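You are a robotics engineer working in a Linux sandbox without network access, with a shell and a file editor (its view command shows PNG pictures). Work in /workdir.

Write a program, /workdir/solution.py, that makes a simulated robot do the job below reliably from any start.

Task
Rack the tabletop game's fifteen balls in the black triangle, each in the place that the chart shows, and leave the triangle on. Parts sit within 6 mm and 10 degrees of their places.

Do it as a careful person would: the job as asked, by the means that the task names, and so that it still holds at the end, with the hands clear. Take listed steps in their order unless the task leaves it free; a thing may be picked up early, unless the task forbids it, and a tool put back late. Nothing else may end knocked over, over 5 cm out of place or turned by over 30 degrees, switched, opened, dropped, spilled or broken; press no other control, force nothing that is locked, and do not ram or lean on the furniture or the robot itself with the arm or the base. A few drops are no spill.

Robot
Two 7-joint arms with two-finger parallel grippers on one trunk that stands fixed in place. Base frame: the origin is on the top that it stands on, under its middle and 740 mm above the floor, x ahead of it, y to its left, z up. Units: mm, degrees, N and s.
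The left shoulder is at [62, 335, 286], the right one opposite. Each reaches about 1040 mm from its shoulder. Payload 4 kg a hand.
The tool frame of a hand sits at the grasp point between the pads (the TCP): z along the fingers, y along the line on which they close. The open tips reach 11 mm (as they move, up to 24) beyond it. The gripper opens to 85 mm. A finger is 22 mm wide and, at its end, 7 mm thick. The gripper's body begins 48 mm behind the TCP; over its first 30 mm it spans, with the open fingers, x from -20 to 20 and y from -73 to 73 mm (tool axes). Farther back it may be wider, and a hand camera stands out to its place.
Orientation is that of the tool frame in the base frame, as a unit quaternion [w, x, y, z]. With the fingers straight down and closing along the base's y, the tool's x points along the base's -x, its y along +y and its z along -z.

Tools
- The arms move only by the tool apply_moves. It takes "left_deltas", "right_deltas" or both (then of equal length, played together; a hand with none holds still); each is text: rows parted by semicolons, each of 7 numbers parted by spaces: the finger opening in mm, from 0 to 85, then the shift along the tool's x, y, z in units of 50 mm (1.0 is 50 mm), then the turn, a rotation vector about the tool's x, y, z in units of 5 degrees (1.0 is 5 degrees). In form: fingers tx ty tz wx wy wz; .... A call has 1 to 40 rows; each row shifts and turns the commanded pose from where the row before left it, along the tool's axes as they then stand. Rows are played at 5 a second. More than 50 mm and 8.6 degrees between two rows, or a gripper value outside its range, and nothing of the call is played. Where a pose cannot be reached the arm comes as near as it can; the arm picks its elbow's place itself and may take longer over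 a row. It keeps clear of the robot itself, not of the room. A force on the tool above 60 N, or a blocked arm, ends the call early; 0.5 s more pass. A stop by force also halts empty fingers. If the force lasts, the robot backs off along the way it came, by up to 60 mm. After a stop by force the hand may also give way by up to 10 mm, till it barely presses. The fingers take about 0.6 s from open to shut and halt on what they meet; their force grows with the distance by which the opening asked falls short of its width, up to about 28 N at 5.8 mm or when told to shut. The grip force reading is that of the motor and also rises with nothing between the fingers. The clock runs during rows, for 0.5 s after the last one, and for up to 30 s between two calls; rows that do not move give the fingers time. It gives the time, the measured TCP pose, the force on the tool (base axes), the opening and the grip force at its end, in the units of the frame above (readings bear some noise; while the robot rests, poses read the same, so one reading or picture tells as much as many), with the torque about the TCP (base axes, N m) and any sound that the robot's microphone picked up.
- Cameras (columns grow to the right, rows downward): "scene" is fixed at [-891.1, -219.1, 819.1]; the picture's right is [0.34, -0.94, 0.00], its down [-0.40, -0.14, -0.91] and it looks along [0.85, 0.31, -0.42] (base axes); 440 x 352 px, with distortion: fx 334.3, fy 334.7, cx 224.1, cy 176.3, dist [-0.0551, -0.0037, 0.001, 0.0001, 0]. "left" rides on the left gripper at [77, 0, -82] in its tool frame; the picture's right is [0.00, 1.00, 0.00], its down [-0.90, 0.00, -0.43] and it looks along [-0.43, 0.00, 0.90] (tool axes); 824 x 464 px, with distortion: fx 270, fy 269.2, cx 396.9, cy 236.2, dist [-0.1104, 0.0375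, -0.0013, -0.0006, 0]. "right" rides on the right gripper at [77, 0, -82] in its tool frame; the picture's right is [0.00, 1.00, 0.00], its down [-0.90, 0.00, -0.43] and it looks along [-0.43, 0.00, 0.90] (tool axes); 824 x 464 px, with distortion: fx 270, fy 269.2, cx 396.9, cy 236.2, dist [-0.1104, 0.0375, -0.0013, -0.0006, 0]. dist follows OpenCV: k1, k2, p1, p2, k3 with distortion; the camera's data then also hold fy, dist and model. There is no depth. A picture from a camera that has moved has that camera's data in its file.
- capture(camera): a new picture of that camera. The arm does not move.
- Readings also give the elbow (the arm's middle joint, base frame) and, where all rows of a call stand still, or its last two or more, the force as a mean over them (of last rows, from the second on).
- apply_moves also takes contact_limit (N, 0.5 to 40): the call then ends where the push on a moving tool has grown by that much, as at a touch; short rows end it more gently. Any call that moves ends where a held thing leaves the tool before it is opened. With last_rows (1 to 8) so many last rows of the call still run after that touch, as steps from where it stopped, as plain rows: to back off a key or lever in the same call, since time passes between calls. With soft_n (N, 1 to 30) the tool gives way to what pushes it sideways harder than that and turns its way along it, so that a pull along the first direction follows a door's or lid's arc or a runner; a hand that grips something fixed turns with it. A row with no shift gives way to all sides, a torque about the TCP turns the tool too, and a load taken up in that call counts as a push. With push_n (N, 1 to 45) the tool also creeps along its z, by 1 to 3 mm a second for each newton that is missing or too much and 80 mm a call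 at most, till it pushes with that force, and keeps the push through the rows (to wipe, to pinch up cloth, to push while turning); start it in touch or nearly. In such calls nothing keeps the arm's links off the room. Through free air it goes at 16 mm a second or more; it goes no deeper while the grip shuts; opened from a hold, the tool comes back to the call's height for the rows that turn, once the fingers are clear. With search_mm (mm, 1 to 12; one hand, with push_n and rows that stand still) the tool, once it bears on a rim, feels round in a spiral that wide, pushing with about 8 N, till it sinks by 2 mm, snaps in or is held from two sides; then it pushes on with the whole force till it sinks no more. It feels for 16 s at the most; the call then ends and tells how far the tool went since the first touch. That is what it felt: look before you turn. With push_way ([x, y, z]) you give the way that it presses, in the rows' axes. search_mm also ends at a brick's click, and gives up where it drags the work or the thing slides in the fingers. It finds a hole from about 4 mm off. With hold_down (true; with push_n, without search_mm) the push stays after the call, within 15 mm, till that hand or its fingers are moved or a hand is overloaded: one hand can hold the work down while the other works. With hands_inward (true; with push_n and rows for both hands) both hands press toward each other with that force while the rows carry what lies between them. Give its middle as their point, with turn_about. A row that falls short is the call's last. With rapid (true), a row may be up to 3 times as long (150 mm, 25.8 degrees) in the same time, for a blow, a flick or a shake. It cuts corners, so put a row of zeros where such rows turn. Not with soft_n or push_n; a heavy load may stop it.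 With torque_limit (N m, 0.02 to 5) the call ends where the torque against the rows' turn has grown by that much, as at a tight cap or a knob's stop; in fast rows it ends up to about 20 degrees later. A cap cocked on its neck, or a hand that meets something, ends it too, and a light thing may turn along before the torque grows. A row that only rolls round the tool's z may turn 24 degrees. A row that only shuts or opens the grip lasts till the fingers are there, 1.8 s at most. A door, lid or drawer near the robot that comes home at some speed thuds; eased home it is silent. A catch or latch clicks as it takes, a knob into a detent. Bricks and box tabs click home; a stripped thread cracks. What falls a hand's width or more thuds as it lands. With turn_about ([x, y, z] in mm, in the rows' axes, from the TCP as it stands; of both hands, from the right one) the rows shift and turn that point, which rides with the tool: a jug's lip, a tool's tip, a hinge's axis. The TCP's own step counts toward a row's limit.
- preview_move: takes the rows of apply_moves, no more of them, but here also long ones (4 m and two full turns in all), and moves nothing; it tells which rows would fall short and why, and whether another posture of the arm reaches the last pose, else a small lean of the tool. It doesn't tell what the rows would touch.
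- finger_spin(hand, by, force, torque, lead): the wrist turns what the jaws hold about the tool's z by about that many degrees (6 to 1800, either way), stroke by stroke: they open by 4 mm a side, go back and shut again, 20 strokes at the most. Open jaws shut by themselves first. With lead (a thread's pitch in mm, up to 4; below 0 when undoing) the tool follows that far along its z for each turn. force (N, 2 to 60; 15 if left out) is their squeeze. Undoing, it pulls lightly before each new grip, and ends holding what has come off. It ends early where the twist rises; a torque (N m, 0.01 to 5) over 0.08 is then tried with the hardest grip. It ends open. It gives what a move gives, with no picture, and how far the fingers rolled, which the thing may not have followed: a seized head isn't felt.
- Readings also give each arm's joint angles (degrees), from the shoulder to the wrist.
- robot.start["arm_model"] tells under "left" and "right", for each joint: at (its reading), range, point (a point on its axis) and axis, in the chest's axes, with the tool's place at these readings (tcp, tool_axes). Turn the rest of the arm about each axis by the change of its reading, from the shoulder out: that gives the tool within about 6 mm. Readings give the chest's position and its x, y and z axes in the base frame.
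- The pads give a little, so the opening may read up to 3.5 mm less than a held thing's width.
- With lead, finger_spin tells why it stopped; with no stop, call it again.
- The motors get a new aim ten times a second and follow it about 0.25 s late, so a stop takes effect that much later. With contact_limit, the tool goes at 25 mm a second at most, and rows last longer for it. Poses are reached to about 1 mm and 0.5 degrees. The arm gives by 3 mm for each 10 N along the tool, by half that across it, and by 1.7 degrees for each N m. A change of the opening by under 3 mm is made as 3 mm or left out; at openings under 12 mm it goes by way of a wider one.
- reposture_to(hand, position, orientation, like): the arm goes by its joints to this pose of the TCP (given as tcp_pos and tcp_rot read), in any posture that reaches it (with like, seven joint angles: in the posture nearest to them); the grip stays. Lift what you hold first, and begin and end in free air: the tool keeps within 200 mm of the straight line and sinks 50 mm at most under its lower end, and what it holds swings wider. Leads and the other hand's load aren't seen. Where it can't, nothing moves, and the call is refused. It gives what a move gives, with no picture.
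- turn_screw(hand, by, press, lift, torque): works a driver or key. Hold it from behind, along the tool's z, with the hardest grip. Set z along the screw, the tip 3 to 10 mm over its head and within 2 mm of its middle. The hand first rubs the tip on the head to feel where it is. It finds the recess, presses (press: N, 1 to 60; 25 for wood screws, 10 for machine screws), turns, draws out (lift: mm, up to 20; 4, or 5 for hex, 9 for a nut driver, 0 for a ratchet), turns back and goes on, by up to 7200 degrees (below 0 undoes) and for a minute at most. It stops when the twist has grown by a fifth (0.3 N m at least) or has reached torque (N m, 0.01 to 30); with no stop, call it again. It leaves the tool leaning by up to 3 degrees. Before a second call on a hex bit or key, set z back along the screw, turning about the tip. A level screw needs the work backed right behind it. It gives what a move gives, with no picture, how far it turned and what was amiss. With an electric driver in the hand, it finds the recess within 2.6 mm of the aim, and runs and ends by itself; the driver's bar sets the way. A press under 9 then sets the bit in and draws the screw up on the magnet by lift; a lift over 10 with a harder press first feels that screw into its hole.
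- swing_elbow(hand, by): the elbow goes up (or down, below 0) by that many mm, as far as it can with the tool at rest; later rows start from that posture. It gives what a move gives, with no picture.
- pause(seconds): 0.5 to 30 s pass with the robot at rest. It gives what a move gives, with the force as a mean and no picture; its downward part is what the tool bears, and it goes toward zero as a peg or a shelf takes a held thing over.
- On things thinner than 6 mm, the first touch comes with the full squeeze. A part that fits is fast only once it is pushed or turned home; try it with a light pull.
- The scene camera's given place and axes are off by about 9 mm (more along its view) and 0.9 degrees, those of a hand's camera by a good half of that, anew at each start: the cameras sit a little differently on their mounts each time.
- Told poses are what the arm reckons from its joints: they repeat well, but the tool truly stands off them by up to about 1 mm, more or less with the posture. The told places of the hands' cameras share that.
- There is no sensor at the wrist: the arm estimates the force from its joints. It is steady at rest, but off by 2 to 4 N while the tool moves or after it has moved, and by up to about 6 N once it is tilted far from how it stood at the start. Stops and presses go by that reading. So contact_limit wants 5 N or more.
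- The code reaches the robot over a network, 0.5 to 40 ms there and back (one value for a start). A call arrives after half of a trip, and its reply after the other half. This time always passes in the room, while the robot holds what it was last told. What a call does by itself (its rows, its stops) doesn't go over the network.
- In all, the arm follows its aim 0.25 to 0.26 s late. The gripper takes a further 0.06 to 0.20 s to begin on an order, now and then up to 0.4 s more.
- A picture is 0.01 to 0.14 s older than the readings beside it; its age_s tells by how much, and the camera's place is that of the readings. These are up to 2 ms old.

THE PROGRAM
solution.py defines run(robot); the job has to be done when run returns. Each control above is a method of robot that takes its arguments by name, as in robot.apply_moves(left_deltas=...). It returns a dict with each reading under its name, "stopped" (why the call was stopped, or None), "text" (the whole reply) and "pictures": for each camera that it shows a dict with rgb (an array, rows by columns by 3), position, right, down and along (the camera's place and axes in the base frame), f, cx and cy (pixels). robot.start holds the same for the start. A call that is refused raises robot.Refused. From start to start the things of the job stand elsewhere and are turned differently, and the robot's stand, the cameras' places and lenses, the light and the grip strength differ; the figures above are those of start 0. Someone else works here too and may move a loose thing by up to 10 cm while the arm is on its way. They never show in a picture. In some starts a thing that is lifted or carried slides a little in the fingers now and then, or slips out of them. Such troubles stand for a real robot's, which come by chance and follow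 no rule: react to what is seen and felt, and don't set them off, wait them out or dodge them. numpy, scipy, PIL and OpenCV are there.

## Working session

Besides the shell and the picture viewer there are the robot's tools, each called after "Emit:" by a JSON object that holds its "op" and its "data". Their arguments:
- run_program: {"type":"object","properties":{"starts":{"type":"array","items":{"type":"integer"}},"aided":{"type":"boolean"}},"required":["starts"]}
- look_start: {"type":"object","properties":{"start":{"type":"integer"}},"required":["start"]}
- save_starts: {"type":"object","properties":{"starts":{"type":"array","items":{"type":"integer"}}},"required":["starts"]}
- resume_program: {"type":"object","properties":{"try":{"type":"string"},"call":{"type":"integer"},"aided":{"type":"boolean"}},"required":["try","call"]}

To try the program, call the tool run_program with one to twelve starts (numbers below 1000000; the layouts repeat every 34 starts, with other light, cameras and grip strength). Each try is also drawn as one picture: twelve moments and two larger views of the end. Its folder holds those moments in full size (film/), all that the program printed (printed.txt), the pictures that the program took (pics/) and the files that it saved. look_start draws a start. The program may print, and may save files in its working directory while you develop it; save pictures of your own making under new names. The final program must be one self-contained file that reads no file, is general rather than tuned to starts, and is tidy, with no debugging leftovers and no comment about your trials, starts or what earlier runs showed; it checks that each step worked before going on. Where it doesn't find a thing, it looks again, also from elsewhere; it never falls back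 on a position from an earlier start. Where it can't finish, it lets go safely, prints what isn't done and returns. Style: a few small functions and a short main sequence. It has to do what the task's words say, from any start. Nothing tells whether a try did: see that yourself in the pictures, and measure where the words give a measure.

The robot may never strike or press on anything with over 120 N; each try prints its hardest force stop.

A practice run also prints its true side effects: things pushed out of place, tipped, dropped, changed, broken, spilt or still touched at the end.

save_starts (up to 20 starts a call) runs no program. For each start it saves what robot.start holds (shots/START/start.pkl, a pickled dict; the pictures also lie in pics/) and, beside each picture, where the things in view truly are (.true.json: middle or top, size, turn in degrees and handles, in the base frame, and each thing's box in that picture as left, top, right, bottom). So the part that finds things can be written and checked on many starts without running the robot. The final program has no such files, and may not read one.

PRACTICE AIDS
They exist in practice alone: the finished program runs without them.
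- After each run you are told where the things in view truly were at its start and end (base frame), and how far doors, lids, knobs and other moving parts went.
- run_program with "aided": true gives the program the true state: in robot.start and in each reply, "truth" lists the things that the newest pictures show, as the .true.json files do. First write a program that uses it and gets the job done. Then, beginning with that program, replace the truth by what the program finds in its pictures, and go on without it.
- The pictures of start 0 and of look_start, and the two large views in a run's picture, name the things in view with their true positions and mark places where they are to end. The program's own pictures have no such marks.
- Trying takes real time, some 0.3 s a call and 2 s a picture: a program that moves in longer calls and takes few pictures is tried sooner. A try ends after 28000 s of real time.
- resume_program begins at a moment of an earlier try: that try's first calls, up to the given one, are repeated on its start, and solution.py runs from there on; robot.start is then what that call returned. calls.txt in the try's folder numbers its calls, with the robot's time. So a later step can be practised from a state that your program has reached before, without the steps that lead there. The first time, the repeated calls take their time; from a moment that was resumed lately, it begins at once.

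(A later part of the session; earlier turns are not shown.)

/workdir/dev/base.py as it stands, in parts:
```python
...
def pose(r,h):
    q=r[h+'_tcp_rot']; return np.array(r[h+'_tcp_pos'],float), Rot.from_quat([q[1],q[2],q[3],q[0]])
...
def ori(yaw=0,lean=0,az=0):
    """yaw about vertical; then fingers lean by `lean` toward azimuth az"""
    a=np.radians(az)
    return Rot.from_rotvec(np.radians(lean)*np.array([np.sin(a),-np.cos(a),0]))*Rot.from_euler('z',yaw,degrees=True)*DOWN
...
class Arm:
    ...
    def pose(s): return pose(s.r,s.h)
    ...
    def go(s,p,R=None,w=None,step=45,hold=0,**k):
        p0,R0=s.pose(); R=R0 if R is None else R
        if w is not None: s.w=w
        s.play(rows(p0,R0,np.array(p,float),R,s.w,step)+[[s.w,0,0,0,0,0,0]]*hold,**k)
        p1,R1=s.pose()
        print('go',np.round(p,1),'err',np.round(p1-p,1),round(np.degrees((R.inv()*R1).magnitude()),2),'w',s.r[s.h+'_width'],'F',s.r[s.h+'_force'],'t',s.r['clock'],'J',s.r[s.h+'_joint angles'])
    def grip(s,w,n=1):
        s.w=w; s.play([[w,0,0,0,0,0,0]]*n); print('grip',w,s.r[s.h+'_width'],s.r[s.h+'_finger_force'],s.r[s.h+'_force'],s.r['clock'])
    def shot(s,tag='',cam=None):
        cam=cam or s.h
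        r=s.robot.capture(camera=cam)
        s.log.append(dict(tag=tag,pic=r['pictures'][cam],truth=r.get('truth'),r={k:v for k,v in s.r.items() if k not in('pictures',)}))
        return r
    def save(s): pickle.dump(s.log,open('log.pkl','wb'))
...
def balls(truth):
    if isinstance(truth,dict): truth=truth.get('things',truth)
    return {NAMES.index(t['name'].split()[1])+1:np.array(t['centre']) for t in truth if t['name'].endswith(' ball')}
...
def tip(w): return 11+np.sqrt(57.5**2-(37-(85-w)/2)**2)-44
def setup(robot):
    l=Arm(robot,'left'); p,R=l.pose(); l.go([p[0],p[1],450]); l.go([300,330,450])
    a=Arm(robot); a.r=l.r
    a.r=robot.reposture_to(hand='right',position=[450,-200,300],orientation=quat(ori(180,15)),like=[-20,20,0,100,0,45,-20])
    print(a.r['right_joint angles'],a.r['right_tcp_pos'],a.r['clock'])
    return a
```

View /tmp/a.png

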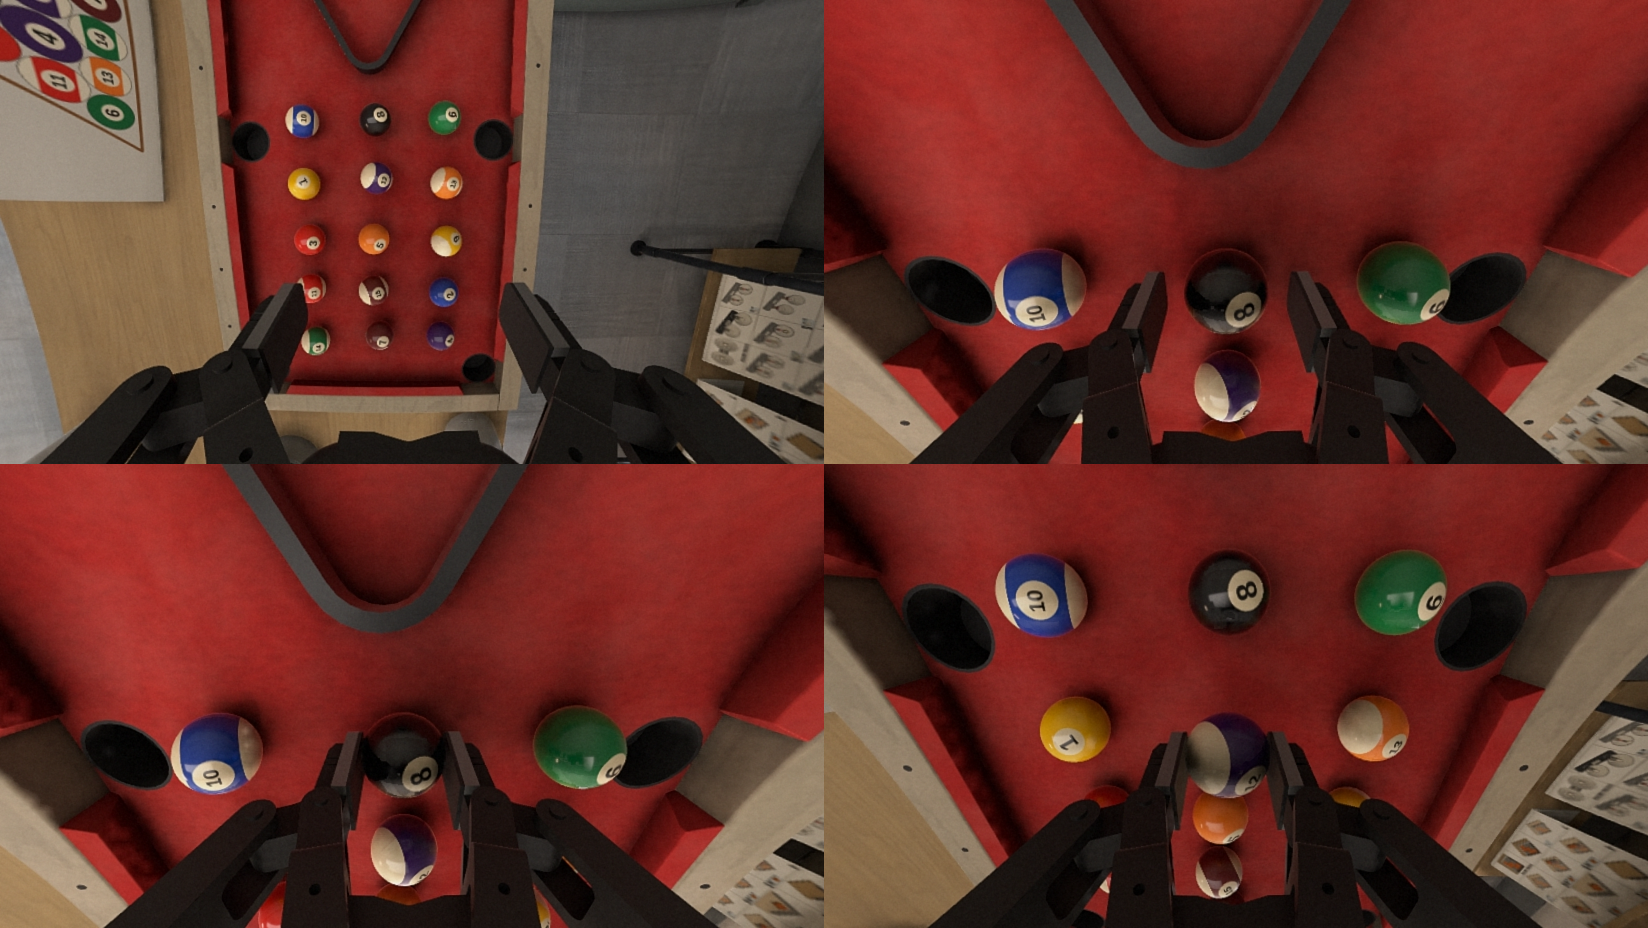

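```bash
cd /workdir; cat > dev/e3.py <<'E'
import cv2
CHART=[[1],[9,2],[3,8,10],[11,4,12,5],[6,13,14,7,15]]
def slots(c,s=38.8):
    return {n:np.array([c[0]+(i-8/3)*s*.866,c[1]+(j-i/2)*s,69]) for i,row in enumerate(CHART) for j,n in enumerate(row)}
def aim(a,target,dist,R):
    """tool so that target lies on the ray 5 deg off tool z through the camera"""
    ray=R.apply([-np.sin(np.radians(8)),0,np.cos(np.radians(8))])
    cam=np.array(target)-dist*ray
    a.go(cam-R.apply([77,0,-82]),R,hold=1)
def run(robot):
    a=setup(robot)
    B=balls(a.shot('first')['truth'])
    mid=np.mean(list(B.values()),0)
    for yaw,lean,az,d in [(180,0,0,260),(245,15,0,300),(180,25,0,350),(115,15,0,300),(115,20,90,250)]:
        aim(a,mid,d,ori(yaw,lean,az)); a.shot('cal')
    aim(a,[580,200,90],380,ori(90,50,90)); a.shot('chart')
    aim(a,[620,200,90],300,ori(90,55,90)); a.shot('chart')
    a.go([600,-165,220],ori(180,15))
    a.go([mid[0]+260,-165,200],ori(180,15))
    t=[t for t in a.shot('rack')['truth'] if 'ball' not in t['name']][0]; print(t)
    c=np.array(t['centre'][:2])+([21.9,0] if 'tri' in t['name'] else [190,0])
    S=slots(c); R=ori(180,14); off=-R.apply([0,0,tip(38)-5])
    done=[]
    for n in [13,7,6,14,15,4,5,11,12,8,3,10,9,2,1]:
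      for attempt in range(3):
        B.update(balls(a.shot('pre')['truth']))
        a.go(B[n]+off+[0,0,90],R,w=60,hold=1)
        B.update(balls(a.shot('hover')['truth']))
        a.go(B[n]+off+[0,0,45],R); a.go(B[n]+off,R,step=20); a.grip(0)
        a.go(B[n]+off+[0,0,50],R,step=25)
        if a.r['right_width']>30: a.go(S[n]+off+[0,0,50],R,step=30,hold=1)
        B.update(balls(a.shot('carry')['truth']))
        print('HELD',n,(B[n]-(a.pose()[0]-off)).round(1),a.r['right_width'])
        if a.r['right_width']<30:
            print('LOST',n,B); a.go(a.pose()[0]+[0,0,60],R,w=60); continue
        h=1 if n in(13,7,4,8) else 24
        a.go(S[n]+off+[0,0,h],R,step=10)
        a.go(S[n]+off+[0,0,h],R,step=10)
        a.grip(43,2)
        a.go(S[n]+off+[0,0,50],R,step=25)
        a.go([c[0]-50,c[1],190],R,w=85,hold=1)
        tr=a.shot('rack')['truth']; B.update(balls(tr)); done.append(n)
        print('RACK',[(k,(B[k]-S[k]).round().astype(int).tolist()) for k in done],[t['centre'] for t in tr if 'ball' not in t['name']])
        break
    a.save()
E
cat dev/base.py dev/e3.py | sed 's/^        print(.go.,/        if np.linalg.norm(p1-p)>2.5: print("go",/' > solution.py
```

```text
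(no output)
```

Emit:
{"op": "run_program", "data": {"starts": [0,1,4,7], "aided": true}}

```text
start 0: the program ran to its end; ended at 263 s after 282 calls; force stops 0; side effects: none; picture: runs/006_start0/film.png
truly, at the start (base frame, mm): mini one ball middle [455.0, -85.0, 69.0], turned 26.0 degrees; mini nine ball middle [384.0, -259.0, 69.0], turned 32.0 degrees; mini two ball middle [317.0, -258.0, 69.0], turned 34.0 degrees; mini three ball middle [386.0, -89.0, 69.0], turned -9.0 degrees; mini eight ball middle [529.0, -172.0, 69.0], turned 17.0 degrees; mini ten ball middle [529.0, -86.0, 69.0], turned -3.0 degrees; mini eleven ball middle [321.0, -85.0, 69.0], turned -4.0 degrees; mini four ball middle [254.0, -256.0, 69.0], turned 5.0 degrees; mini twelve ball middle [461.0, -173.0, 69.0], turned -18.0 degrees; mini five ball middle [387.0, -169.0, 69.0], turned -29.0 degrees; mini six ball middle [531.0, -253.0, 69.0], turned -3.0 degrees; mini thirteen ball middle [456.0, -257.0, 69.0], turned -17.0 degrees; mini fourteen ball middle [245.0, -87.0, 69.0], turned -9.0 degrees; mini seven ball middle [255.0, -174.0, 69.0], turned -1.0 degrees; mini fifteen ball middle [320.0, -167.0, 69.0], turned 15.0 degrees; rack chart middle [590.0, 257.0, 120.0], turned -15.0 degrees
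truly, at the end (base frame, mm): mini one ball middle [607.0, -159.0, 69.0], turned 12.0 degrees; mini nine ball middle [645.0, -187.0, 69.0], turned 138.0 degrees; mini two ball middle [317.0, -258.0, 69.0], turned 34.0 degrees; mini three ball middle [609.0, -197.0, 69.0], turned 141.0 degrees; mini eight ball middle [675.0, -163.0, 69.0], turned 37.0 degrees; mini ten ball middle [641.0, -135.0, 69.0], turned -112.0 degrees; mini eleven ball middle [666.0, -218.0, 69.0], turned 167.0 degrees; mini four ball middle [254.0, -256.0, 69.0], turned 5.0 degrees; mini twelve ball middle [570.0, -169.0, 69.0], turned 97.0 degrees; mini five ball middle [676.0, -120.0, 69.0], turned -87.0 degrees; mini six ball middle [688.0, -249.0, 69.0], turned -147.0 degrees; mini thirteen ball middle [696.0, -195.0, 69.0], turned -175.0 degrees; mini fourteen ball middle [707.0, -143.0, 69.0], turned 180.0 degrees; mini seven ball middle [255.0, -174.0, 69.0], turned -1.0 degrees; mini fifteen ball middle [711.0, -105.0, 69.0], turned -125.0 degrees; black triangle middle [637.0, -175.0, 62.0], turned 85.0 degrees
 16.9 [0.6, -3.5, 0.1] 236.4
HELD 2 [ -0.3   0.3 -49.8] 0.0
LOST 2 {1: array([455., -85.,  69.]), 9: array([ 644., -187.,   69.]), 2: array([ 317., -258.,   69.]), 3: array([ 603., -186.,   69.]), 8: array([ 680., -161.,   69.]), 10: array([ 638., -134.,   69.]), 11: array([ 666., -218.,   69.]), 4: array([ 254., -256.,   69.]), 12: array([ 573., -163.,   69.]), 5: array([ 678., -117.,   69.]), 6: array([ 688., -249.,   69.]), 13: array([ 696., -195.,   69.]), 14: array([ 712., -140.,   69.]), 7: array([ 255., -174.,   69.]), 15: array([ 715., -102.,   69.])}
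go [ 312.7 -258.    86.4] err [ 2.2  1.4 30.8] 0.39 w 60.4 F [0.6, -1.9, -1.3] t 240.8 J [-97.5, -35.9, -86.4, 144.8, -65.0, 41.9, 59.5]
grip 0 0.0 20.3 [0.5, -1.9, -1.4] 242.1
HELD 2 [ -0.7   0.7 -49.7] 0.0
LOST 2 {1: array([455., -85.,  69.]), 9: array([ 644., -187.,   69.]), 2: array([ 317., -258.,   69.]), 3: array([ 603., -186.,   69.]), 8: array([ 680., -161.,   69.]), 10: array([ 638., -134.,   69.]), 11: array([ 666., -218.,   69.]), 4: array([ 254., -256.,   69.]), 12: array([ 573., -163.,   69.]), 5: array([ 678., -117.,   69.]), 6: array([ 688., -249.,   69.]), 13: array([ 696., -195.,   69.]), 14: array([ 712., -140.,   69.]), 7: array([ 255., -174.,   69.]), 15: array([ 715., -102.,   69.])}
go [ 312.7 -258.    86.4] err [ 1.2  1.  30.8] 0.25 w 60.4 F [2.1, -0.5, 0.2] t 246.6 J [-97.5, -35.8, -86.1, 145.0, -65.1, 42.0, 60.1]
grip 0 0.0 22.3 [2.1, -0.8, 0.1] 247.7
HELD 2 [ -0.2   0.1 -50.4] 0.0
LOST 2 {1: array([455., -85.,  69.]), 9: array([ 644., -187.,   69.]), 2: array([ 317., -258.,   69.]), 3: array([ 603., -186.,   69.]), 8: array([ 680., -161.,   69.]), 10: array([ 638., -134.,   69.]), 11: array([ 666., -218.,   69.]), 4: array([ 254., -256.,   69.]), 12: array([ 573., -163.,   69.]), 5: array([ 678., -117.,   69.]), 6: array([ 688., -249.,   69.]), 13: array([ 696., -195.,   69.]), 14: array([ 712., -140.,   69.]), 7: array([ 255., -174.,   69.]), 15: array([ 715., -102.,   69.])}
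grip 0 38.0 27.8 [1.6, -3.4, -1.7] 255.3
HELD 1 [ 0.4 -0.5  0.3] 38.0
grip 43 43.2 0.1 [-1.0, -1.6, 0.6] 261.6
go [ 606.  -165.   136.4] err [-0.2 -0.4 -3. ] 0.39 w 43.2 F [0.6, -2.8, -1.5] t 262.3 J [-124.6, -59.2, -102.3, 89.6, -65.4, 67.1, 30.0]
RACK [(13, [-49, 9, 0]), (6, [-57, -6, 0]), (14, [-38, 22, 0]), (15, [-34, -18, 0]), (5, [-35, -13, 0]), (11, [-45, 5, 0]), (12, [-141, -23, 0]), (8, [-2, 2, 0]), (3, [-68, 7, 0]), (10, [-36, -9, 0]), (9, [1, -3, 0]), (1, [-3, 6, 0])] [[637.0, -175.0, 62.0]]

start 1: the program ran to its end; ended at 258 s after 258 calls; force stops 1, the hardest at 60 N; side effects: none; picture: runs/006_start1/film.png
truly, at the start (base frame, mm): mini one ball middle [505.0, -85.0, 69.0], turned 26.0 degrees; mini nine ball middle [434.0, -259.0, 69.0], turned 32.0 degrees; mini two ball middle [367.0, -258.0, 69.0], turned 34.0 degrees; mini three ball middle [436.0, -89.0, 69.0], turned -9.0 degrees; mini eight ball middle [578.0, -173.0, 69.0], turned 17.0 degrees; mini ten ball middle [579.0, -86.0, 69.0], turned -4.0 degrees; mini eleven ball middle [371.0, -86.0, 69.0], turned -4.0 degrees; mini four ball middle [304.0, -256.0, 69.0], turned 5.0 degrees; mini twelve ball middle [511.0, -173.0, 69.0], turned -18.0 degrees; mini five ball middle [437.0, -169.0, 69.0], turned -29.0 degrees; mini six ball middle [581.0, -253.0, 69.0], turned -3.0 degrees; mini thirteen ball middle [506.0, -257.0, 69.0], turned -17.0 degrees; mini fourteen ball middle [295.0, -87.0, 69.0], turned -9.0 degrees; mini seven ball middle [305.0, -174.0, 69.0], turned -1.0 degrees; mini fifteen ball middle [370.0, -167.0, 69.0], turned 15.0 degrees; rack chart middle [671.0, 236.0, 120.0], turned -5.0 degrees
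truly, at the end (base frame, mm): mini one ball middle [682.0, -166.0, 99.0], turned -17.0 degrees; mini nine ball middle [697.0, -183.0, 69.0], turned 32.0 degrees; mini two ball middle [713.0, -151.0, 84.0], turned 87.0 degrees; mini three ball middle [760.0, -218.0, 69.0], turned 96.0 degrees; mini eight ball middle [661.0, -157.0, 69.0], turned -156.0 degrees; mini ten ball middle [728.0, -120.0, 69.0], turned -22.0 degrees; mini eleven ball middle [745.0, -182.0, 69.0], turned -172.0 degrees; mini four ball middle [304.0, -256.0, 69.0], turned 5.0 degrees; mini twelve ball middle [761.0, -144.0, 69.0], turned -23.0 degrees; mini five ball middle [763.0, -104.0, 69.0], turned -31.0 degrees; mini six ball middle [792.0, -238.0, 69.0], turned -9.0 degrees; mini thirteen ball middle [793.0, -200.0, 69.0], turned -16.0 degrees; mini fourteen ball middle [794.0, -162.0, 69.0], turned -10.0 degrees; mini seven ball middle [795.0, -124.0, 69.0], turned -2.0 degrees; mini fifteen ball middle [796.0, -85.0, 69.0], turned 16.0 degrees; black triangle middle [727.0, -160.0, 62.0], turned 89.0 degrees
7.9
go [ 723.2 -126.2  110.4] err [ 3.1  1.9 10.9] 0.99 w 37.9 F [2.3, 1.8, 15.3] t 210.1 J [-139.8, -63.6, -117.8, 59.8, -56.2, 67.5, 10.9]
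STOP stopped in row 1 (right hand): the force on the tool passed its limit at 60 N (the readings are from after the stop); the commanded pose is now the measured one
grip 43 46.0 0.0 [0.4, 1.2, 3.1] 211.5
RACK [(13, [0, 4, 0]), (7, [0, 2, 0]), (6, [-1, 5, 0]), (14, [0, 3, 0]), (15, [0, 1, 0]), (5, [-1, -2, 0]), (11, [-44, 48, 0]), (12, [-1, -2, 0]), (8, [-41, 18, 0]), (3, [33, -14, 0]), (10, [-5, -3, 0])] [[728.0, -159.0, 62.0]]
grip 0 37.9 39.8 [1.6, -0.7, 2.1] 219.3
HELD 9 [ 0.8  0.2 -0. ] 37.9
grip 43 43.2 0.1 [0.8, -0.5, 2.5] 225.8
RACK [(13, [-1, 4, 0]), (7, [0, 2, 0]), (6, [-1, 5, 0]), (14, [0, 3, 0]), (15, [0, 1, 0]), (5, [0, 1, 0]), (11, [-23, 48, 0]), (12, [0, 2, 0]), (8, [-41, 21, 0]), (3, [33, -14, 0]), (10, [-5, -3, 0]), (9, [3, 3, 0])] [[727.0, -161.0, 62.0]]
grip 0 37.9 40.2 [1.2, -1.1, 1.4] 233.2
HELD 2 [-0.6  0.   0.8] 37.9
go [ 689.6 -145.6  110.4] err [ 3.2  0.4 11.8] 1.29 w 37.9 F [1.0, 0.4, 15.0] t 238.7 J [-137.0, -59.0, -119.5, 71.1, -54.5, 61.9, 16.3]
go [ 689.6 -145.6  110.4] err [4.  0.5 8. ] 0.89 w 37.6 F [5.2, 0.4, 24.3] t 239.6 J [-137.6, -59.3, -119.8, 70.6, -54.7, 62.3, 16.6]
grip 43 42.8 0.0 [0.9, 1.6, 1.4] 241.2
go [ 689.6 -145.6  136.4] err [ -7.4  -0.7 -18.9] 1.97 w 42.8 F [0.0, -0.5, 1.6] t 241.9 J [-137.7, -59.7, -119.3, 69.4, -53.3, 65.6, 15.4]
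RACK [(13, [-2, 4, 0]), (7, [0, 2, 0]), (6, [-3, 5, 0]), (14, [-1, 3, 0]), (15, [1, 2, 0]), (5, [2, 3, 0]), (11, [-16, 41, 0]), (12, [0, 2, 0]), (8, [-66, 5, 0]), (3, [33, -14, 0]), (10, [1, 6, 0]), (9, [3, 1, 0]), (2, [19, -5, 15])] [[727.0, -160.0, 62.0]]
grip 0 37.9 39.6 [2.2, 0.9, 2.1] 248.8
HELD 1 [ 0.3 -0.4  0.7] 37.9
go [ 656.  -165.   110.4] err [ 3.5 -1.5 12.2] 0.89 w 37.9 F [1.2, -1.5, 14.0] t 252.7 J [-135.1, -55.6, -118.9, 80.1, -55.3, 59.2, 22.1]
go [ 656.  -165.   110.4] err [ 2.8 -1.  10.4] 1.11 w 37.6 F [0.3, -2.6, 29.5] t 253.6 J [-134.6, -55.9, -118.5, 80.5, -55.4, 58.7, 21.8]
grip 43 42.8 0.0 [0.2, 0.0, 1.8] 255.7
go [ 656.  -165.   136.4] err [ -7.7   3.6 -22.7] 1.97 w 42.8 F [0.7, 0.2, 1.6] t 256.4 J [-134.7, -56.7, -118.6, 79.1, -54.3, 61.8, 20.8]
RACK [(13, [-2, 4, 0]), (7, [0, 2, 0]), (6, [-3, 5, 0]), (14, [-1, 3, 0]), (15, [1, 2, 0]), (5, [2, 3, 0]), (11, [-16, 41, 0]), (12, [0, 2, 0]), (8, [-66, 8, 0]), (3, [33, -14, 0]), (10, [1, 6, 0]), (9, [3, 1, 0]), (2, [19, -5, 15]), (1, [22, -1, 30])] [[727.0, -160.0, 62.0]]

start 4: the program ran to its end; ended at 267 s after 282 calls; force stops 0; side effects: none; picture: runs/006_start4/film.png
truly, at the start (base frame, mm): mini one ball middle [455.0, -85.0, 69.0], turned 26.0 degrees; mini nine ball middle [384.0, -259.0, 69.0], turned 32.0 degrees; mini two ball middle [317.0, -258.0, 69.0], turned 34.0 degrees; mini three ball middle [386.0, -89.0, 69.0], turned -9.0 degrees; mini eight ball middle [528.0, -173.0, 69.0], turned 17.0 degrees; mini ten ball middle [529.0, -86.0, 69.0], turned -4.0 degrees; mini eleven ball middle [321.0, -86.0, 69.0], turned -4.0 degrees; mini four ball middle [254.0, -256.0, 69.0], turned 5.0 degrees; mini twelve ball middle [461.0, -173.0, 69.0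], turned -18.0 degrees; mini five ball middle [387.0, -169.0, 69.0], turned -29.0 degrees; mini six ball middle [531.0, -253.0, 69.0], turned -3.0 degrees; mini thirteen ball middle [456.0, -257.0, 69.0], turned -17.0 degrees; mini fourteen ball middle [245.0, -87.0, 69.0], turned -9.0 degrees; mini seven ball middle [255.0, -174.0, 69.0], turned -1.0 degrees; mini fifteen ball middle [320.0, -167.0, 69.0], turned 15.0 degrees; rack chart middle [552.0, 230.0, 120.0], turned -14.0 degrees
truly, at the end (base frame, mm): mini one ball middle [625.0, -166.0, 101.0], turned -15.0 degrees; mini nine ball middle [641.0, -178.0, 69.0], turned 102.0 degrees; mini two ball middle [317.0, -258.0, 69.0], turned 34.0 degrees; mini three ball middle [674.0, -159.0, 69.0], turned 92.0 degrees; mini eight ball middle [709.0, -175.0, 69.0], turned 124.0 degrees; mini ten ball middle [670.0, -122.0, 69.0], turned -3.0 degrees; mini eleven ball middle [704.0, -213.0, 69.0], turned -5.0 degrees; mini four ball middle [254.0, -256.0, 69.0], turned 5.0 degrees; mini twelve ball middle [704.0, -105.0, 69.0], turned 38.0 degrees; mini five ball middle [610.0, -152.0, 69.0], turned -152.0 degrees; mini six ball middle [735.0, -236.0, 69.0], turned -4.0 degrees; mini thirteen ball middle [739.0, -198.0, 69.0], turned -12.0 degrees; mini fourteen ball middle [741.0, -153.0, 69.0], turned 1.0 degrees; mini seven ball middle [255.0, -174.0, 69.0], turned -1.0 degrees; mini fifteen ball middle [742.0, -104.0, 69.0], turned 2.0 degrees; black triangle middle [673.0, -157.0, 62.0], turned 88.0 degrees
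rray([ 704., -213.,   69.]), 4: array([ 254., -256.,   69.]), 12: array([ 704., -105.,   69.]), 5: array([ 608., -156.,   69.]), 6: array([ 735., -236.,   69.]), 13: array([ 741., -197.,   69.]), 14: array([ 741., -153.,   69.]), 7: array([ 255., -174.,   69.]), 15: array([ 742., -104.,   69.])}
go [ 312.7 -258.    86.4] err [ 1.3  0.6 30.2] 0.48 w 60.4 F [0.7, -1.0, 2.3] t 244.5 J [-97.5, -36.2, -86.0, 145.1, -65.5, 42.2, 60.1]
grip 0 0.0 17.6 [0.7, -1.1, 2.3] 245.8
HELD 2 [ -0.7   0.2 -50.5] 0.0
LOST 2 {1: array([455., -85.,  69.]), 9: array([ 641., -178.,   69.]), 2: array([ 317., -258.,   69.]), 3: array([ 674., -160.,   69.]), 8: array([ 709., -175.,   69.]), 10: array([ 670., -122.,   69.]), 11: array([ 704., -213.,   69.]), 4: array([ 254., -256.,   69.]), 12: array([ 704., -105.,   69.]), 5: array([ 608., -156.,   69.]), 6: array([ 735., -236.,   69.]), 13: array([ 741., -197.,   69.]), 14: array([ 741., -153.,   69.]), 7: array([ 255., -174.,   69.]), 15: array([ 742., -104.,   69.])}
go [ 312.7 -258.    86.4] err [ 1.5  0.8 30.8] 0.35 w 60.0 F [1.3, -0.8, 1.1] t 250.0 J [-97.7, -35.8, -86.3, 144.9, -65.0, 42.0, 60.0]
grip 0 0.0 15.6 [1.0, -0.8, 1.2] 251.3
HELD 2 [ -0.   -0.4 -49.8] 0.0
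LOST 2 {1: array([455., -85.,  69.]), 9: array([ 641., -178.,   69.]), 2: array([ 317., -258.,   69.]), 3: array([ 674., -160.,   69.]), 8: array([ 709., -175.,   69.]), 10: array([ 670., -122.,   69.]), 11: array([ 704., -213.,   69.]), 4: array([ 254., -256.,   69.]), 12: array([ 704., -105.,   69.]), 5: array([ 608., -156.,   69.]), 6: array([ 735., -236.,   69.]), 13: array([ 741., -197.,   69.]), 14: array([ 741., -153.,   69.]), 7: array([ 255., -174.,   69.]), 15: array([ 742., -104.,   69.])}
grip 0 38.1 23.8 [0.1, -1.0, 0.1] 258.3
HELD 1 [-0.1  0.   0.2] 38.1
go [ 606.  -165.   110.4] err [ 3.  -2.  11.9] 1.2 w 38.1 F [0.7, -2.2, 20.8] t 262.2 J [-124.8, -59.8, -103.4, 91.3, -67.5, 64.7, 31.6]
go [ 606.  -165.   110.4] err [ 1.1 -0.9  3.2] 0.27 w 37.6 F [0.8, -3.9, 25.8] t 263.1 J [-125.5, -60.6, -104.1, 90.4, -67.2, 65.6, 31.0]
grip 43 43.2 0.1 [-0.8, -0.2, 3.8] 265.3
go [ 606.  -165.   136.4] err [ -4.8   3.5 -14.6] 1.24 w 43.2 F [0.0, 0.4, 2.5] t 266.0 J [-124.7, -60.0, -103.3, 89.7, -65.5, 67.1, 29.9]
RACK [(13, [-6, 6, 0]), (6, [-10, 7, 0]), (14, [-4, 12, 0]), (15, [-3, -17, 0]), (5, [-101, -45, 0]), (11, [-7, 10, 0]), (12, [-7, 41, 0]), (8, [32, -10, 0]), (3, [-3, 45, 0]), (10, [-7, 4, 0]), (9, [-3, 6, 0]), (1, [15, -1, 32])] [[673.0, -157.0, 62.0]]

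start 7: the program ran to its end; ended at 269 s after 282 calls; force stops 0; side effects: none; picture: runs/006_start7/film.png
truly, at the start (base frame, mm): mini one ball middle [455.0, -85.0, 69.0], turned 26.0 degrees; mini nine ball middle [384.0, -259.0, 69.0], turned 32.0 degrees; mini two ball middle [317.0, -258.0, 69.0], turned 34.0 degrees; mini three ball middle [386.0, -89.0, 69.0], turned -9.0 degrees; mini eight ball middle [529.0, -172.0, 69.0], turned 17.0 degrees; mini ten ball middle [529.0, -86.0, 69.0], turned -3.0 degrees; mini eleven ball middle [321.0, -85.0, 69.0], turned -4.0 degrees; mini four ball middle [254.0, -256.0, 69.0], turned 5.0 degrees; mini twelve ball middle [461.0, -173.0, 69.0], turned -18.0 degrees; mini five ball middle [387.0, -169.0, 69.0], turned -29.0 degrees; mini six ball middle [531.0, -253.0, 69.0], turned -3.0 degrees; mini thirteen ball middle [456.0, -257.0, 69.0], turned -17.0 degrees; mini fourteen ball middle [245.0, -87.0, 69.0], turned -9.0 degrees; mini seven ball middle [255.0, -174.0, 69.0], turned -1.0 degrees; mini fifteen ball middle [320.0, -167.0, 69.0], turned 15.0 degrees; tabletop pool game middle [510.0, -165.0, 38.0], turned 0.0 degrees
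truly, at the end (base frame, mm): mini one ball middle [635.0, -169.0, 81.0], turned -72.0 degrees; mini nine ball middle [666.0, -188.0, 69.0], turned 36.0 degrees; mini two ball middle [317.0, -258.0, 69.0], turned 34.0 degrees; mini three ball middle [670.0, -225.0, 69.0], turned -50.0 degrees; mini eight ball middle [703.0, -182.0, 69.0], turned -108.0 degrees; mini ten ball middle [674.0, -147.0, 69.0], turned -4.0 degrees; mini eleven ball middle [705.0, -240.0, 69.0], turned 95.0 degrees; mini four ball middle [254.0, -256.0, 69.0], turned 5.0 degrees; mini twelve ball middle [712.0, -142.0, 69.0], turned -17.0 degrees; mini five ball middle [731.0, -109.0, 69.0], turned -130.0 degrees; mini six ball middle [743.0, -247.0, 69.0], turned -3.0 degrees; mini thirteen ball middle [741.0, -208.0, 69.0], turned -19.0 degrees; mini fourteen ball middle [632.0, -205.0, 69.0], turned -57.0 degrees; mini seven ball middle [255.0, -174.0, 69.0], turned -1.0 degrees; mini fifteen ball middle [739.0, -170.0, 69.0], turned -23.0 degrees; black triangle middle [672.0, -187.0, 62.0], turned 93.0 degrees
7 -258.    86.4] err [ 2.   0.9 30. ] 0.57 w 60.5 F [-2.5, -2.4, 0.6] t 240.4 J [-97.7, -35.8, -86.7, 144.8, -65.0, 41.7, 59.7]
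grip 0 0.0 18.1 [-0.7, -0.9, 0.2] 241.8
HELD 2 [  0.8  -0.5 -50.5] 0.0
LOST 2 {1: array([455., -85.,  69.]), 9: array([ 658., -181.,   69.]), 2: array([ 317., -258.,   69.]), 3: array([ 673., -217.,   69.]), 8: array([ 697., -179.,   69.]), 10: array([ 676., -141.,   69.]), 11: array([ 705., -237.,   69.]), 4: array([ 254., -256.,   69.]), 12: array([ 714., -145.,   69.]), 5: array([ 743., -105.,   69.]), 6: array([ 742., -246.,   69.]), 13: array([ 743., -208.,   69.]), 14: array([ 608., -180.,   69.]), 7: array([ 255., -174.,   69.]), 15: array([ 743., -169.,   69.])}
go [ 312.7 -258.    86.4] err [ 1.5  0.4 30.4] 0.41 w 60.5 F [-1.6, 0.2, 1.0] t 246.4 J [-97.4, -35.8, -86.3, 145.1, -65.3, 41.7, 60.1]
grip 0 0.0 18.0 [-1.6, 0.2, 1.0] 247.5
HELD 2 [  0.1  -0.7 -50.3] 0.0
LOST 2 {1: array([455., -85.,  69.]), 9: array([ 658., -181.,   69.]), 2: array([ 317., -258.,   69.]), 3: array([ 673., -217.,   69.]), 8: array([ 697., -179.,   69.]), 10: array([ 676., -141.,   69.]), 11: array([ 705., -237.,   69.]), 4: array([ 254., -256.,   69.]), 12: array([ 714., -145.,   69.]), 5: array([ 743., -105.,   69.]), 6: array([ 742., -246.,   69.]), 13: array([ 743., -208.,   69.]), 14: array([ 608., -180.,   69.]), 7: array([ 255., -174.,   69.]), 15: array([ 743., -169.,   69.])}
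go [ 312.7 -258.    86.4] err [ 1.4  0.9 30.9] 0.51 w 60.1 F [-1.0, -1.6, 2.8] t 252.2 J [-97.4, -35.7, -86.5, 144.8, -64.5, 41.7, 59.3]
grip 0 0.0 18.0 [-1.0, -1.6, 2.7] 253.5
HELD 2 [  0.2  -0.3 -50. ] 0.0
LOST 2 {1: array([455., -85.,  69.]), 9: array([ 658., -181.,   69.]), 2: array([ 317., -258.,   69.]), 3: array([ 673., -217.,   69.]), 8: array([ 697., -179.,   69.]), 10: array([ 676., -141.,   69.]), 11: array([ 705., -237.,   69.]), 4: array([ 254., -256.,   69.]), 12: array([ 714., -145.,   69.]), 5: array([ 743., -105.,   69.]), 6: array([ 742., -246.,   69.]), 13: array([ 743., -208.,   69.]), 14: array([ 608., -180.,   69.]), 7: array([ 255., -174.,   69.]), 15: array([ 743., -169.,   69.])}
grip 0 38.0 23.4 [0.7, -0.8, 2.5] 260.5
HELD 1 [ 0.3 -0.3  0.1] 38.0
grip 43 43.7 0.1 [-1.1, -0.8, 1.5] 266.6
RACK [(13, [-4, -4, 0]), (6, [-2, -4, 0]), (14, [-113, -40, 0]), (15, [-6, -83, 0]), (5, [20, -2, 0]), (11, [-6, -17, 0]), (12, [1, 4, 0]), (8, [26, -17, 0]), (3, [-7, -21, 0]), (10, [-3, -21, 0]), (9, [22, -4, 0]), (1, [25, -4, 12])] [[672.0, -187.0, 62.0]]
```

```bash
cd /workdir; for s in 1 0; do echo == $s; grep -v -E '^(LOST|grip 0)' runs/006_start$s/printed.txt | sed 's/ J \[.*//' | cut -c1-210 | head -42; done
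```

```text
== 1
[2.5, 6.5, -22.5, 103.6, 10.6, 57.1, -29.2] [449.7, -200.5, 300.0] 12.2
{'name': 'black triangle', 'centre': [728.0, -165.0, 62.0], 'size': [208.0, 188.0, 24.0], 'yaw': 90.0, 'tilt': 0, 'foot_top_z': [50.0, 74.0]}
HELD 13 [-0.3  0.6  1. ] 37.9
grip 43 43.2 0.0 [-0.4, -0.4, 1.5] 42.8
RACK [(13, [-1, 0, 0])] [[728.0, -165.0, 62.0]]
HELD 7 [-0.6  0.6  0.4] 37.9
grip 43 43.2 0.2 [-0.4, 0.3, 1.2] 59.5
RACK [(13, [-1, 0, 0]), (7, [-1, -1, 0])] [[728.0, -165.0, 62.0]]
HELD 6 [-0.5 -0.5 -0. ] 37.9
grip 43 43.2 0.1 [2.3, -0.1, 0.9] 73.3
RACK [(13, [-1, 1, 0]), (7, [-1, -1, 0]), (6, [-1, 2, 0])] [[728.0, -165.0, 62.0]]
HELD 14 [0.5 0.  0.1] 37.9
grip 43 43.2 0.0 [1.3, -1.6, 2.1] 90.2
RACK [(13, [-1, 1, 0]), (7, [-1, -1, 0]), (6, [-1, 2, 0]), (14, [0, 0, 0])] [[728.0, -165.0, 62.0]]
go [790.4 -87.4 136.4] err [ 0.1  3.3 -0.6] 0.36 w 37.9 F [1.1, -0.5, 1.4] t 103.0
HELD 15 [0.2 0.1 0.6] 37.9
grip 43 43.2 0.0 [1.1, -0.9, 0.7] 106.0
RACK [(13, [-1, 0, 0]), (7, [-1, -1, 0]), (6, [-1, 1, 0]), (14, [0, 0, 0]), (15, [-1, -2, 0])] [[728.0, -164.0, 62.0]]
go [ 299.7 -256.    86.4] err [ 1.   0.8 46.4] 0.16 w 60.4 F [-0.6, -0.9, 1.8] t 113.5
HELD 4 [ -0.1   0.2 -50.3] 0.0
go [ 299.7 -256.    86.4] err [ 1.2  1.5 45.7] 0.51 w 60.0 F [-0.2, -0.7, 1.9] t 119.0
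HELD 4 [ -0.4   0.  -50.3] 0.0
go [ 299.7 -256.    86.4] err [ 0.8  0.7 46. ] 0.57 w 60.4 F [-0.6, 1.3, 2.8] t 124.5
HELD 4 [ -0.   -0.4 -50. ] 0.0
HELD 5 [-0.3 -0.5  0.7] 37.9
grip 43 43.2 0.0 [0.4, 0.6, 0.8] 141.1
RACK [(13, [-1, 0, 0]), (7, [-1, -1, 0]), (6, [-1, 1, 0]), (14, [0, 0, 0]), (15, [0, -1, 0]), (5, [-4, -1, 0])] [[728.0, -164.0, 62.0]]
HELD 11 [-0.  -0.5  0.5] 37.9
grip 43 43.2 0.0 [-1.1, -0.7, 2.5] 156.7
RACK [(13, [1, 1, 0]), (7, [-1, -1, 0]), (6, [0, 2, 0]), (14, [0, 0, 0]), (15, [0, -1, 0]), (5, [-4, -1, 0]), (11, [-65, 39, 0])] [[728.0, -165.0, 62.0]]
HELD 12 [0.6 0.1 0.2] 37.9
grip 43 43.2 0.2 [0.5, -2.0, 1.7] 170.8
RACK [(13, [1, 1, 0]), (7, [-1, -1, 0]), (6, [1, 2, 0]), (14, [1, 0, 0]), (15, [0, -1, 0]), (5, [-3, 0, 0]), (11, [-65, 39, 0]), (12, [-5, -16, 0])] [[728.0, -165.0, 62.0]]
HELD 8 [ 1.7  0.  -0.1] 37.9
grip 43 43.2 0.1 [0.5, 0.5, 0.5] 184.0
RACK [(13, [1, 1, 0]), (7, [-1, -1, 0]), (6, [1, 2, 0]), (14, [5, 0, 0]), (15, [0, -2, 0]), (5, [-1, -2, 0]), (11, [-66, 40, 0]), (12, [4, -4, 0]), (8, [2, 0, 0])] [[732.0, -165.0, 62.0]]
HELD 3 [-0.2 -0.5  0.1] 37.9
grip 43 43.2 0.0 [1.2, -1.1, 1.3] 199.2
RACK [(13, [1, 1, 0]), (7, [1, -1, 0]), (6, [1, 2, 0]), (14, [5, 0, 0]), (15, [0, -2, 0]), (5, [0, -2, 0]), (11, [-66, 40, 0]), (12, [3, -4, 0]), (8, [-8, 32, 0]), (3, [33, -14, 0])] [[732.0, -166.0, 62.0]]
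HELD 10 [-0.3 -0.3  0.1] 37.9
go [ 723.2 -126.2  110.4] err [ 3.1  1.9 10.9] 0.99 w 37.9 F [2.3, 1.8, 15.3] t 210.1
STOP stopped in row 1 (right hand): the force on the tool passed its limit at 60 N (the readings are from after the stop); the commanded pose is now the measured one
== 0
[6.7, 6.3, -17.7, 103.6, 9.5, 57.0, -28.3] [449.9, -199.4, 299.7] 9.6
{'name': 'black triangle', 'centre': [678.0, -165.0, 62.0], 'size': [208.0, 188.0, 24.0], 'yaw': 90.0, 'tilt': 0, 'foot_top_z': [50.0, 74.0]}
HELD 13 [-0.  -0.3 -0.5] 38.0
grip 43 43.2 0.1 [1.7, -2.3, 0.5] 40.7
RACK [(13, [0, -1, 0])] [[678.0, -165.0, 62.0]]
go [ 250.7 -174.   176.4] err [ 0.2 -2.7  0.6] 0.32 w 60.7 F [-1.1, -4.2, -1.7] t 45.5
go [ 250.7 -174.    86.4] err [ 0.4  0.7 27.7] 0.42 w 60.7 F [1.8, -2.0, -0.5] t 47.4
HELD 7 [ -0.3  -1.  -50.8] 0.0
go [ 250.7 -174.    86.4] err [ 0.8  1.1 27.8] 0.77 w 60.4 F [1.0, -1.9, -1.9] t 53.2
HELD 7 [  0.3   0.  -49.6] 0.0
go [ 250.7 -174.    86.4] err [-0.1  0.3 28.5] 0.36 w 60.1 F [1.4, -2.1, 0.7] t 58.9
HELD 7 [ -1.2   0.6 -49.9] 0.0
HELD 6 [-0.2 -0.5  0.4] 38.0
grip 43 43.2 0.0 [2.0, -2.7, 0.0] 74.3
RACK [(13, [-1, 10, 0]), (6, [-1, 0, 0])] [[678.0, -165.0, 62.0]]
go [240.7 -87.  176.4] err [ 0.1 -1.9 -2.3] 0.3 w 60.4 F [1.4, -3.3, -0.2] t 79.3
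HELD 14 [-0.4 -0.3  0.1] 38.0
grip 43 43.2 0.1 [1.0, -3.2, 0.3] 91.4
RACK [(13, [0, -1, 0]), (6, [-1, 0, 0]), (14, [-2, 19, 0])] [[678.0, -165.0, 62.0]]
HELD 15 [ 0.1 -0.1 -0.7] 38.0
grip 43 43.2 0.0 [-1.2, -2.9, -0.6] 107.2
RACK [(13, [0, -1, 0]), (6, [-1, 0, 0]), (14, [-2, 19, 0]), (15, [-1, -1, 0])] [[678.0, -165.0, 62.0]]
go [ 249.7 -256.   131.4] err [ 1.5  0.4 45.4] 0.36 w 59.7 F [0.6, -3.9, 0.1] t 113.2
go [ 249.7 -256.    86.4] err [ 1.5  1.4 88.9] 0.34 w 59.7 F [1.1, -3.3, -0.6] t 113.9
go [ 249.7 -256.   136.4] err [ 2.3  1.7 37.9] 0.64 w 0.0 F [1.1, -2.3, 0.0] t 115.9
HELD 4 [ -2.3  -1.7 -87.9] 0.0
go [ 249.7 -256.   131.4] err [ 0.9  0.3 46. ] 0.46 w 59.7 F [0.3, -2.2, -0.5] t 118.9
go [ 249.7 -256.    86.4] err [ 1.   0.4 89.6] 0.46 w 59.7 F [1.0, -1.4, -0.4] t 119.6
go [ 249.7 -256.   136.4] err [ 1.9  1.6 38. ] 0.55 w 0.0 F [1.0, -2.3, 0.4] t 121.7
HELD 4 [ -1.9  -1.6 -88. ] 0.0
go [ 249.7 -256.   131.4] err [ 1.2 -0.2 45.2] 0.27 w 60.4 F [-1.3, -2.0, -0.1] t 124.7
go [ 249.7 -256.    86.4] err [ 1.3 -0.1 89.3] 0.32 w 60.4 F [-0.8, -1.9, 0.0] t 125.4
go [ 249.7 -256.   136.4] err [ 2.2  1.2 37.5] 0.51 w 0.0 F [0.1, -1.8, -0.5] t 127.6
HELD 4 [ -2.2  -1.2 -87.5] 0.0
HELD 5 [ 0.3  0.3 -0.5] 38.0
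grip 43 43.2 0.1 [1.3, -2.1, -0.4] 140.3
RACK [(13, [0, -1, 0]), (6, [-1, 0, 0]), (14, [-2, 19, 0]), (15, [-1, -1, 0]), (5, [0, 0, 0])] [[678.0, -165.0, 62.0]]
HELD 11 [ 0.9  0.  -0.4] 38.0
grip 43 43.2 0.0 [2.5, -0.5, -0.4] 156.1
RACK [(13, [0, 1, 0]), (6, [-1, 0, 0]), (14, [-2, 19, 0]), (15, [-1, -1, 0]), (5, [0, 0, 0]), (11, [-2, 1, 0])] [[678.0, -165.0, 62.0]]
HELD 12 [ 0.5  0.2 -0.1] 38.0
grip 43 43.2 0.0 [-0.3, -2.1, -1.6] 170.3
```

```bash
cd /workdir; cat > dev/e4.py <<'E'
CHART=[[1],[9,2],[3,8,10],[11,4,12,5],[6,13,14,7,15]]
ORDER=[(4,2),(3,2),(4,3),(3,1),(4,1),(3,3),(3,0),(4,4),(4,0),(1,1),(1,0),(2,2),(2,0),(0,0),(2,1)]
SH=np.array([62,-335.])
def slotpos(c,th,i,j,s=38.8):
    u=np.array([np.cos(th),np.sin(th)]); v=np.array([-u[1],u[0]])
    return np.append(c+(i-8/3)*s*.866*u+(j-i/2)*s*v,69)
def att(p,yaw):
    d=p[:2]-SH; D=np.linalg.norm(d)
    return ori(180+yaw,np.degrees(np.arcsin((D-np.clip(D,300,708))/310)),np.degrees(np.arctan2(d[1],d[0])))
def coredist(P,c,th):
    V=[slotpos(c,th,*ij,38)[:2] for ij in[(0,0),(4,0),(4,4)]]
    ds=[];cr=[]
    for a,b in zip(V,V[1:]+V[:1]):
        t=np.clip((P-a)@(b-a)/152**2,0,1); ds.append(np.linalg.norm(P-a-t[:,None]*(b-a),axis=1)); cr.append((b-a)[0]*(P-a)[:,1]-(b-a)[1]*(P-a)[:,0])
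    cr=np.array(cr); inside=(cr>0).all(0)|(cr<0).all(0)
    return np.where(inside,0,np.min(ds,0))
DEPTH=4
def lift(p,R,w,others,c,th,m=1.2):
    pts=np.array([[x,s*y,DEPTH-z] for x in np.linspace(-11,11,9) for y in (19,22,25,w/2+7) for s in(-1,1) for z in (0,8,16)])
    P=p+R.apply(pts); h=np.full(len(P),50.)
    d=coredist(P[:,:2],c,th); h[(d>21-m)&(d<28+m)]=74+m
    for o in others:
        q=(19+m)**2-((P[:,:2]-o[:2])**2).sum(1); h=np.maximum(h,np.where(q>0,o[2]+np.sqrt(np.abs(q)),0))
    return max(0,(h-P[:,2]).max())
def run(robot):
    a=setup(robot)
    def to(p,R,**k): a.go(p-R.apply([0,0,tip(38)-DEPTH]),R,**k)
    def fine(p,R):
        t=p-R.apply([0,0,tip(38)-DEPTH]); es=[]
        for i in range(4):
            e=a.pose()[0]-t; es.append(e.round(1).tolist())
            if np.linalg.norm(e[:2])<0.5 and abs(e[2])<.7: break
            to(p,R)
        print('   fine',es)
    B=balls(a.shot('first')['truth'])
    mid=np.mean(list(B.values()),0)
    a.go([mid[0]+260,-165,200],ori(180,15))
    t=[t for t in a.shot('rack')['truth'] if 'ball' not in t['name']][0]
    c=np.array(t['centre'][:2])+([21.9,0] if 'tri' in t['name'] else [190,0]); th=0
    done=[]
    for ij in ORDER:
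      n=CHART[ij[0]][ij[1]]; S=slotpos(c,th,*ij)
      for attempt in range(2):
        R=att(B[n],0)
        to(B[n]+[0,0,90],R,w=60,hold=1)
        B.update(balls(a.shot('hover')['truth']))
        to(B[n]+[0,0,45],R); to(B[n],R,step=20); a.grip(0)
        to(B[n]+[0,0,50],R,step=25)
        oth=[v for k,v in B.items() if k!=n]
        h,_,yaw=min((round(lift(S,att(S,y),43,oth,c,th),0),abs(y),y) for y in (0,60,-60))
        R=att(S,yaw)
        if a.r['right_width']>30: to(S+[0,0,50],R,step=30,hold=1)
        B.update(balls(a.shot('carry')['truth']))
        if a.r['right_width']<30:
            print('LOST',n,B[n]); a.go(a.pose()[0]+[0,0,60],R,w=60); continue
        to(S+[0,0,h+14],R,step=15); fine(S+[0,0,h+14],R)
        to(S+[0,0,h+.5],R,step=4); fine(S+[0,0,h+.5],R)
        p=a.pose()[0]; B.update(balls(a.shot('low')['truth'])); 
        a.grip(43,2); print('   PLACE',n,'yaw',yaw,'h',h,'in hand',(B[n]-S).round(1),'shift',(a.pose()[0]-p).round(1),a.r['right_joint angles'])
        to(S+[0,0,50],R,step=15)
        a.go([c[0]-50,c[1],190],ori(180,14),w=85,hold=1)
        tr=a.shot('rack')['truth']; B.update(balls(tr)); done.append(ij)
        print('RACK',' '.join('%d:%d,%d'%(CHART[i][j],*(B[CHART[i][j]]-slotpos(c,th,i,j))[:2].round()) for i,j in done),[t['centre'] for t in tr if 'ball' not in t['name']],B[n][2])
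        break
    a.save(); print('.'*1500)
E
cat dev/base.py dev/e4.py | sed 's/^        print(.go.,/        if np.linalg.norm(p1-p)>3.5: print("go",/; s/; print(.grip.,.*//' > solution.py
```

```text
(no output)
```

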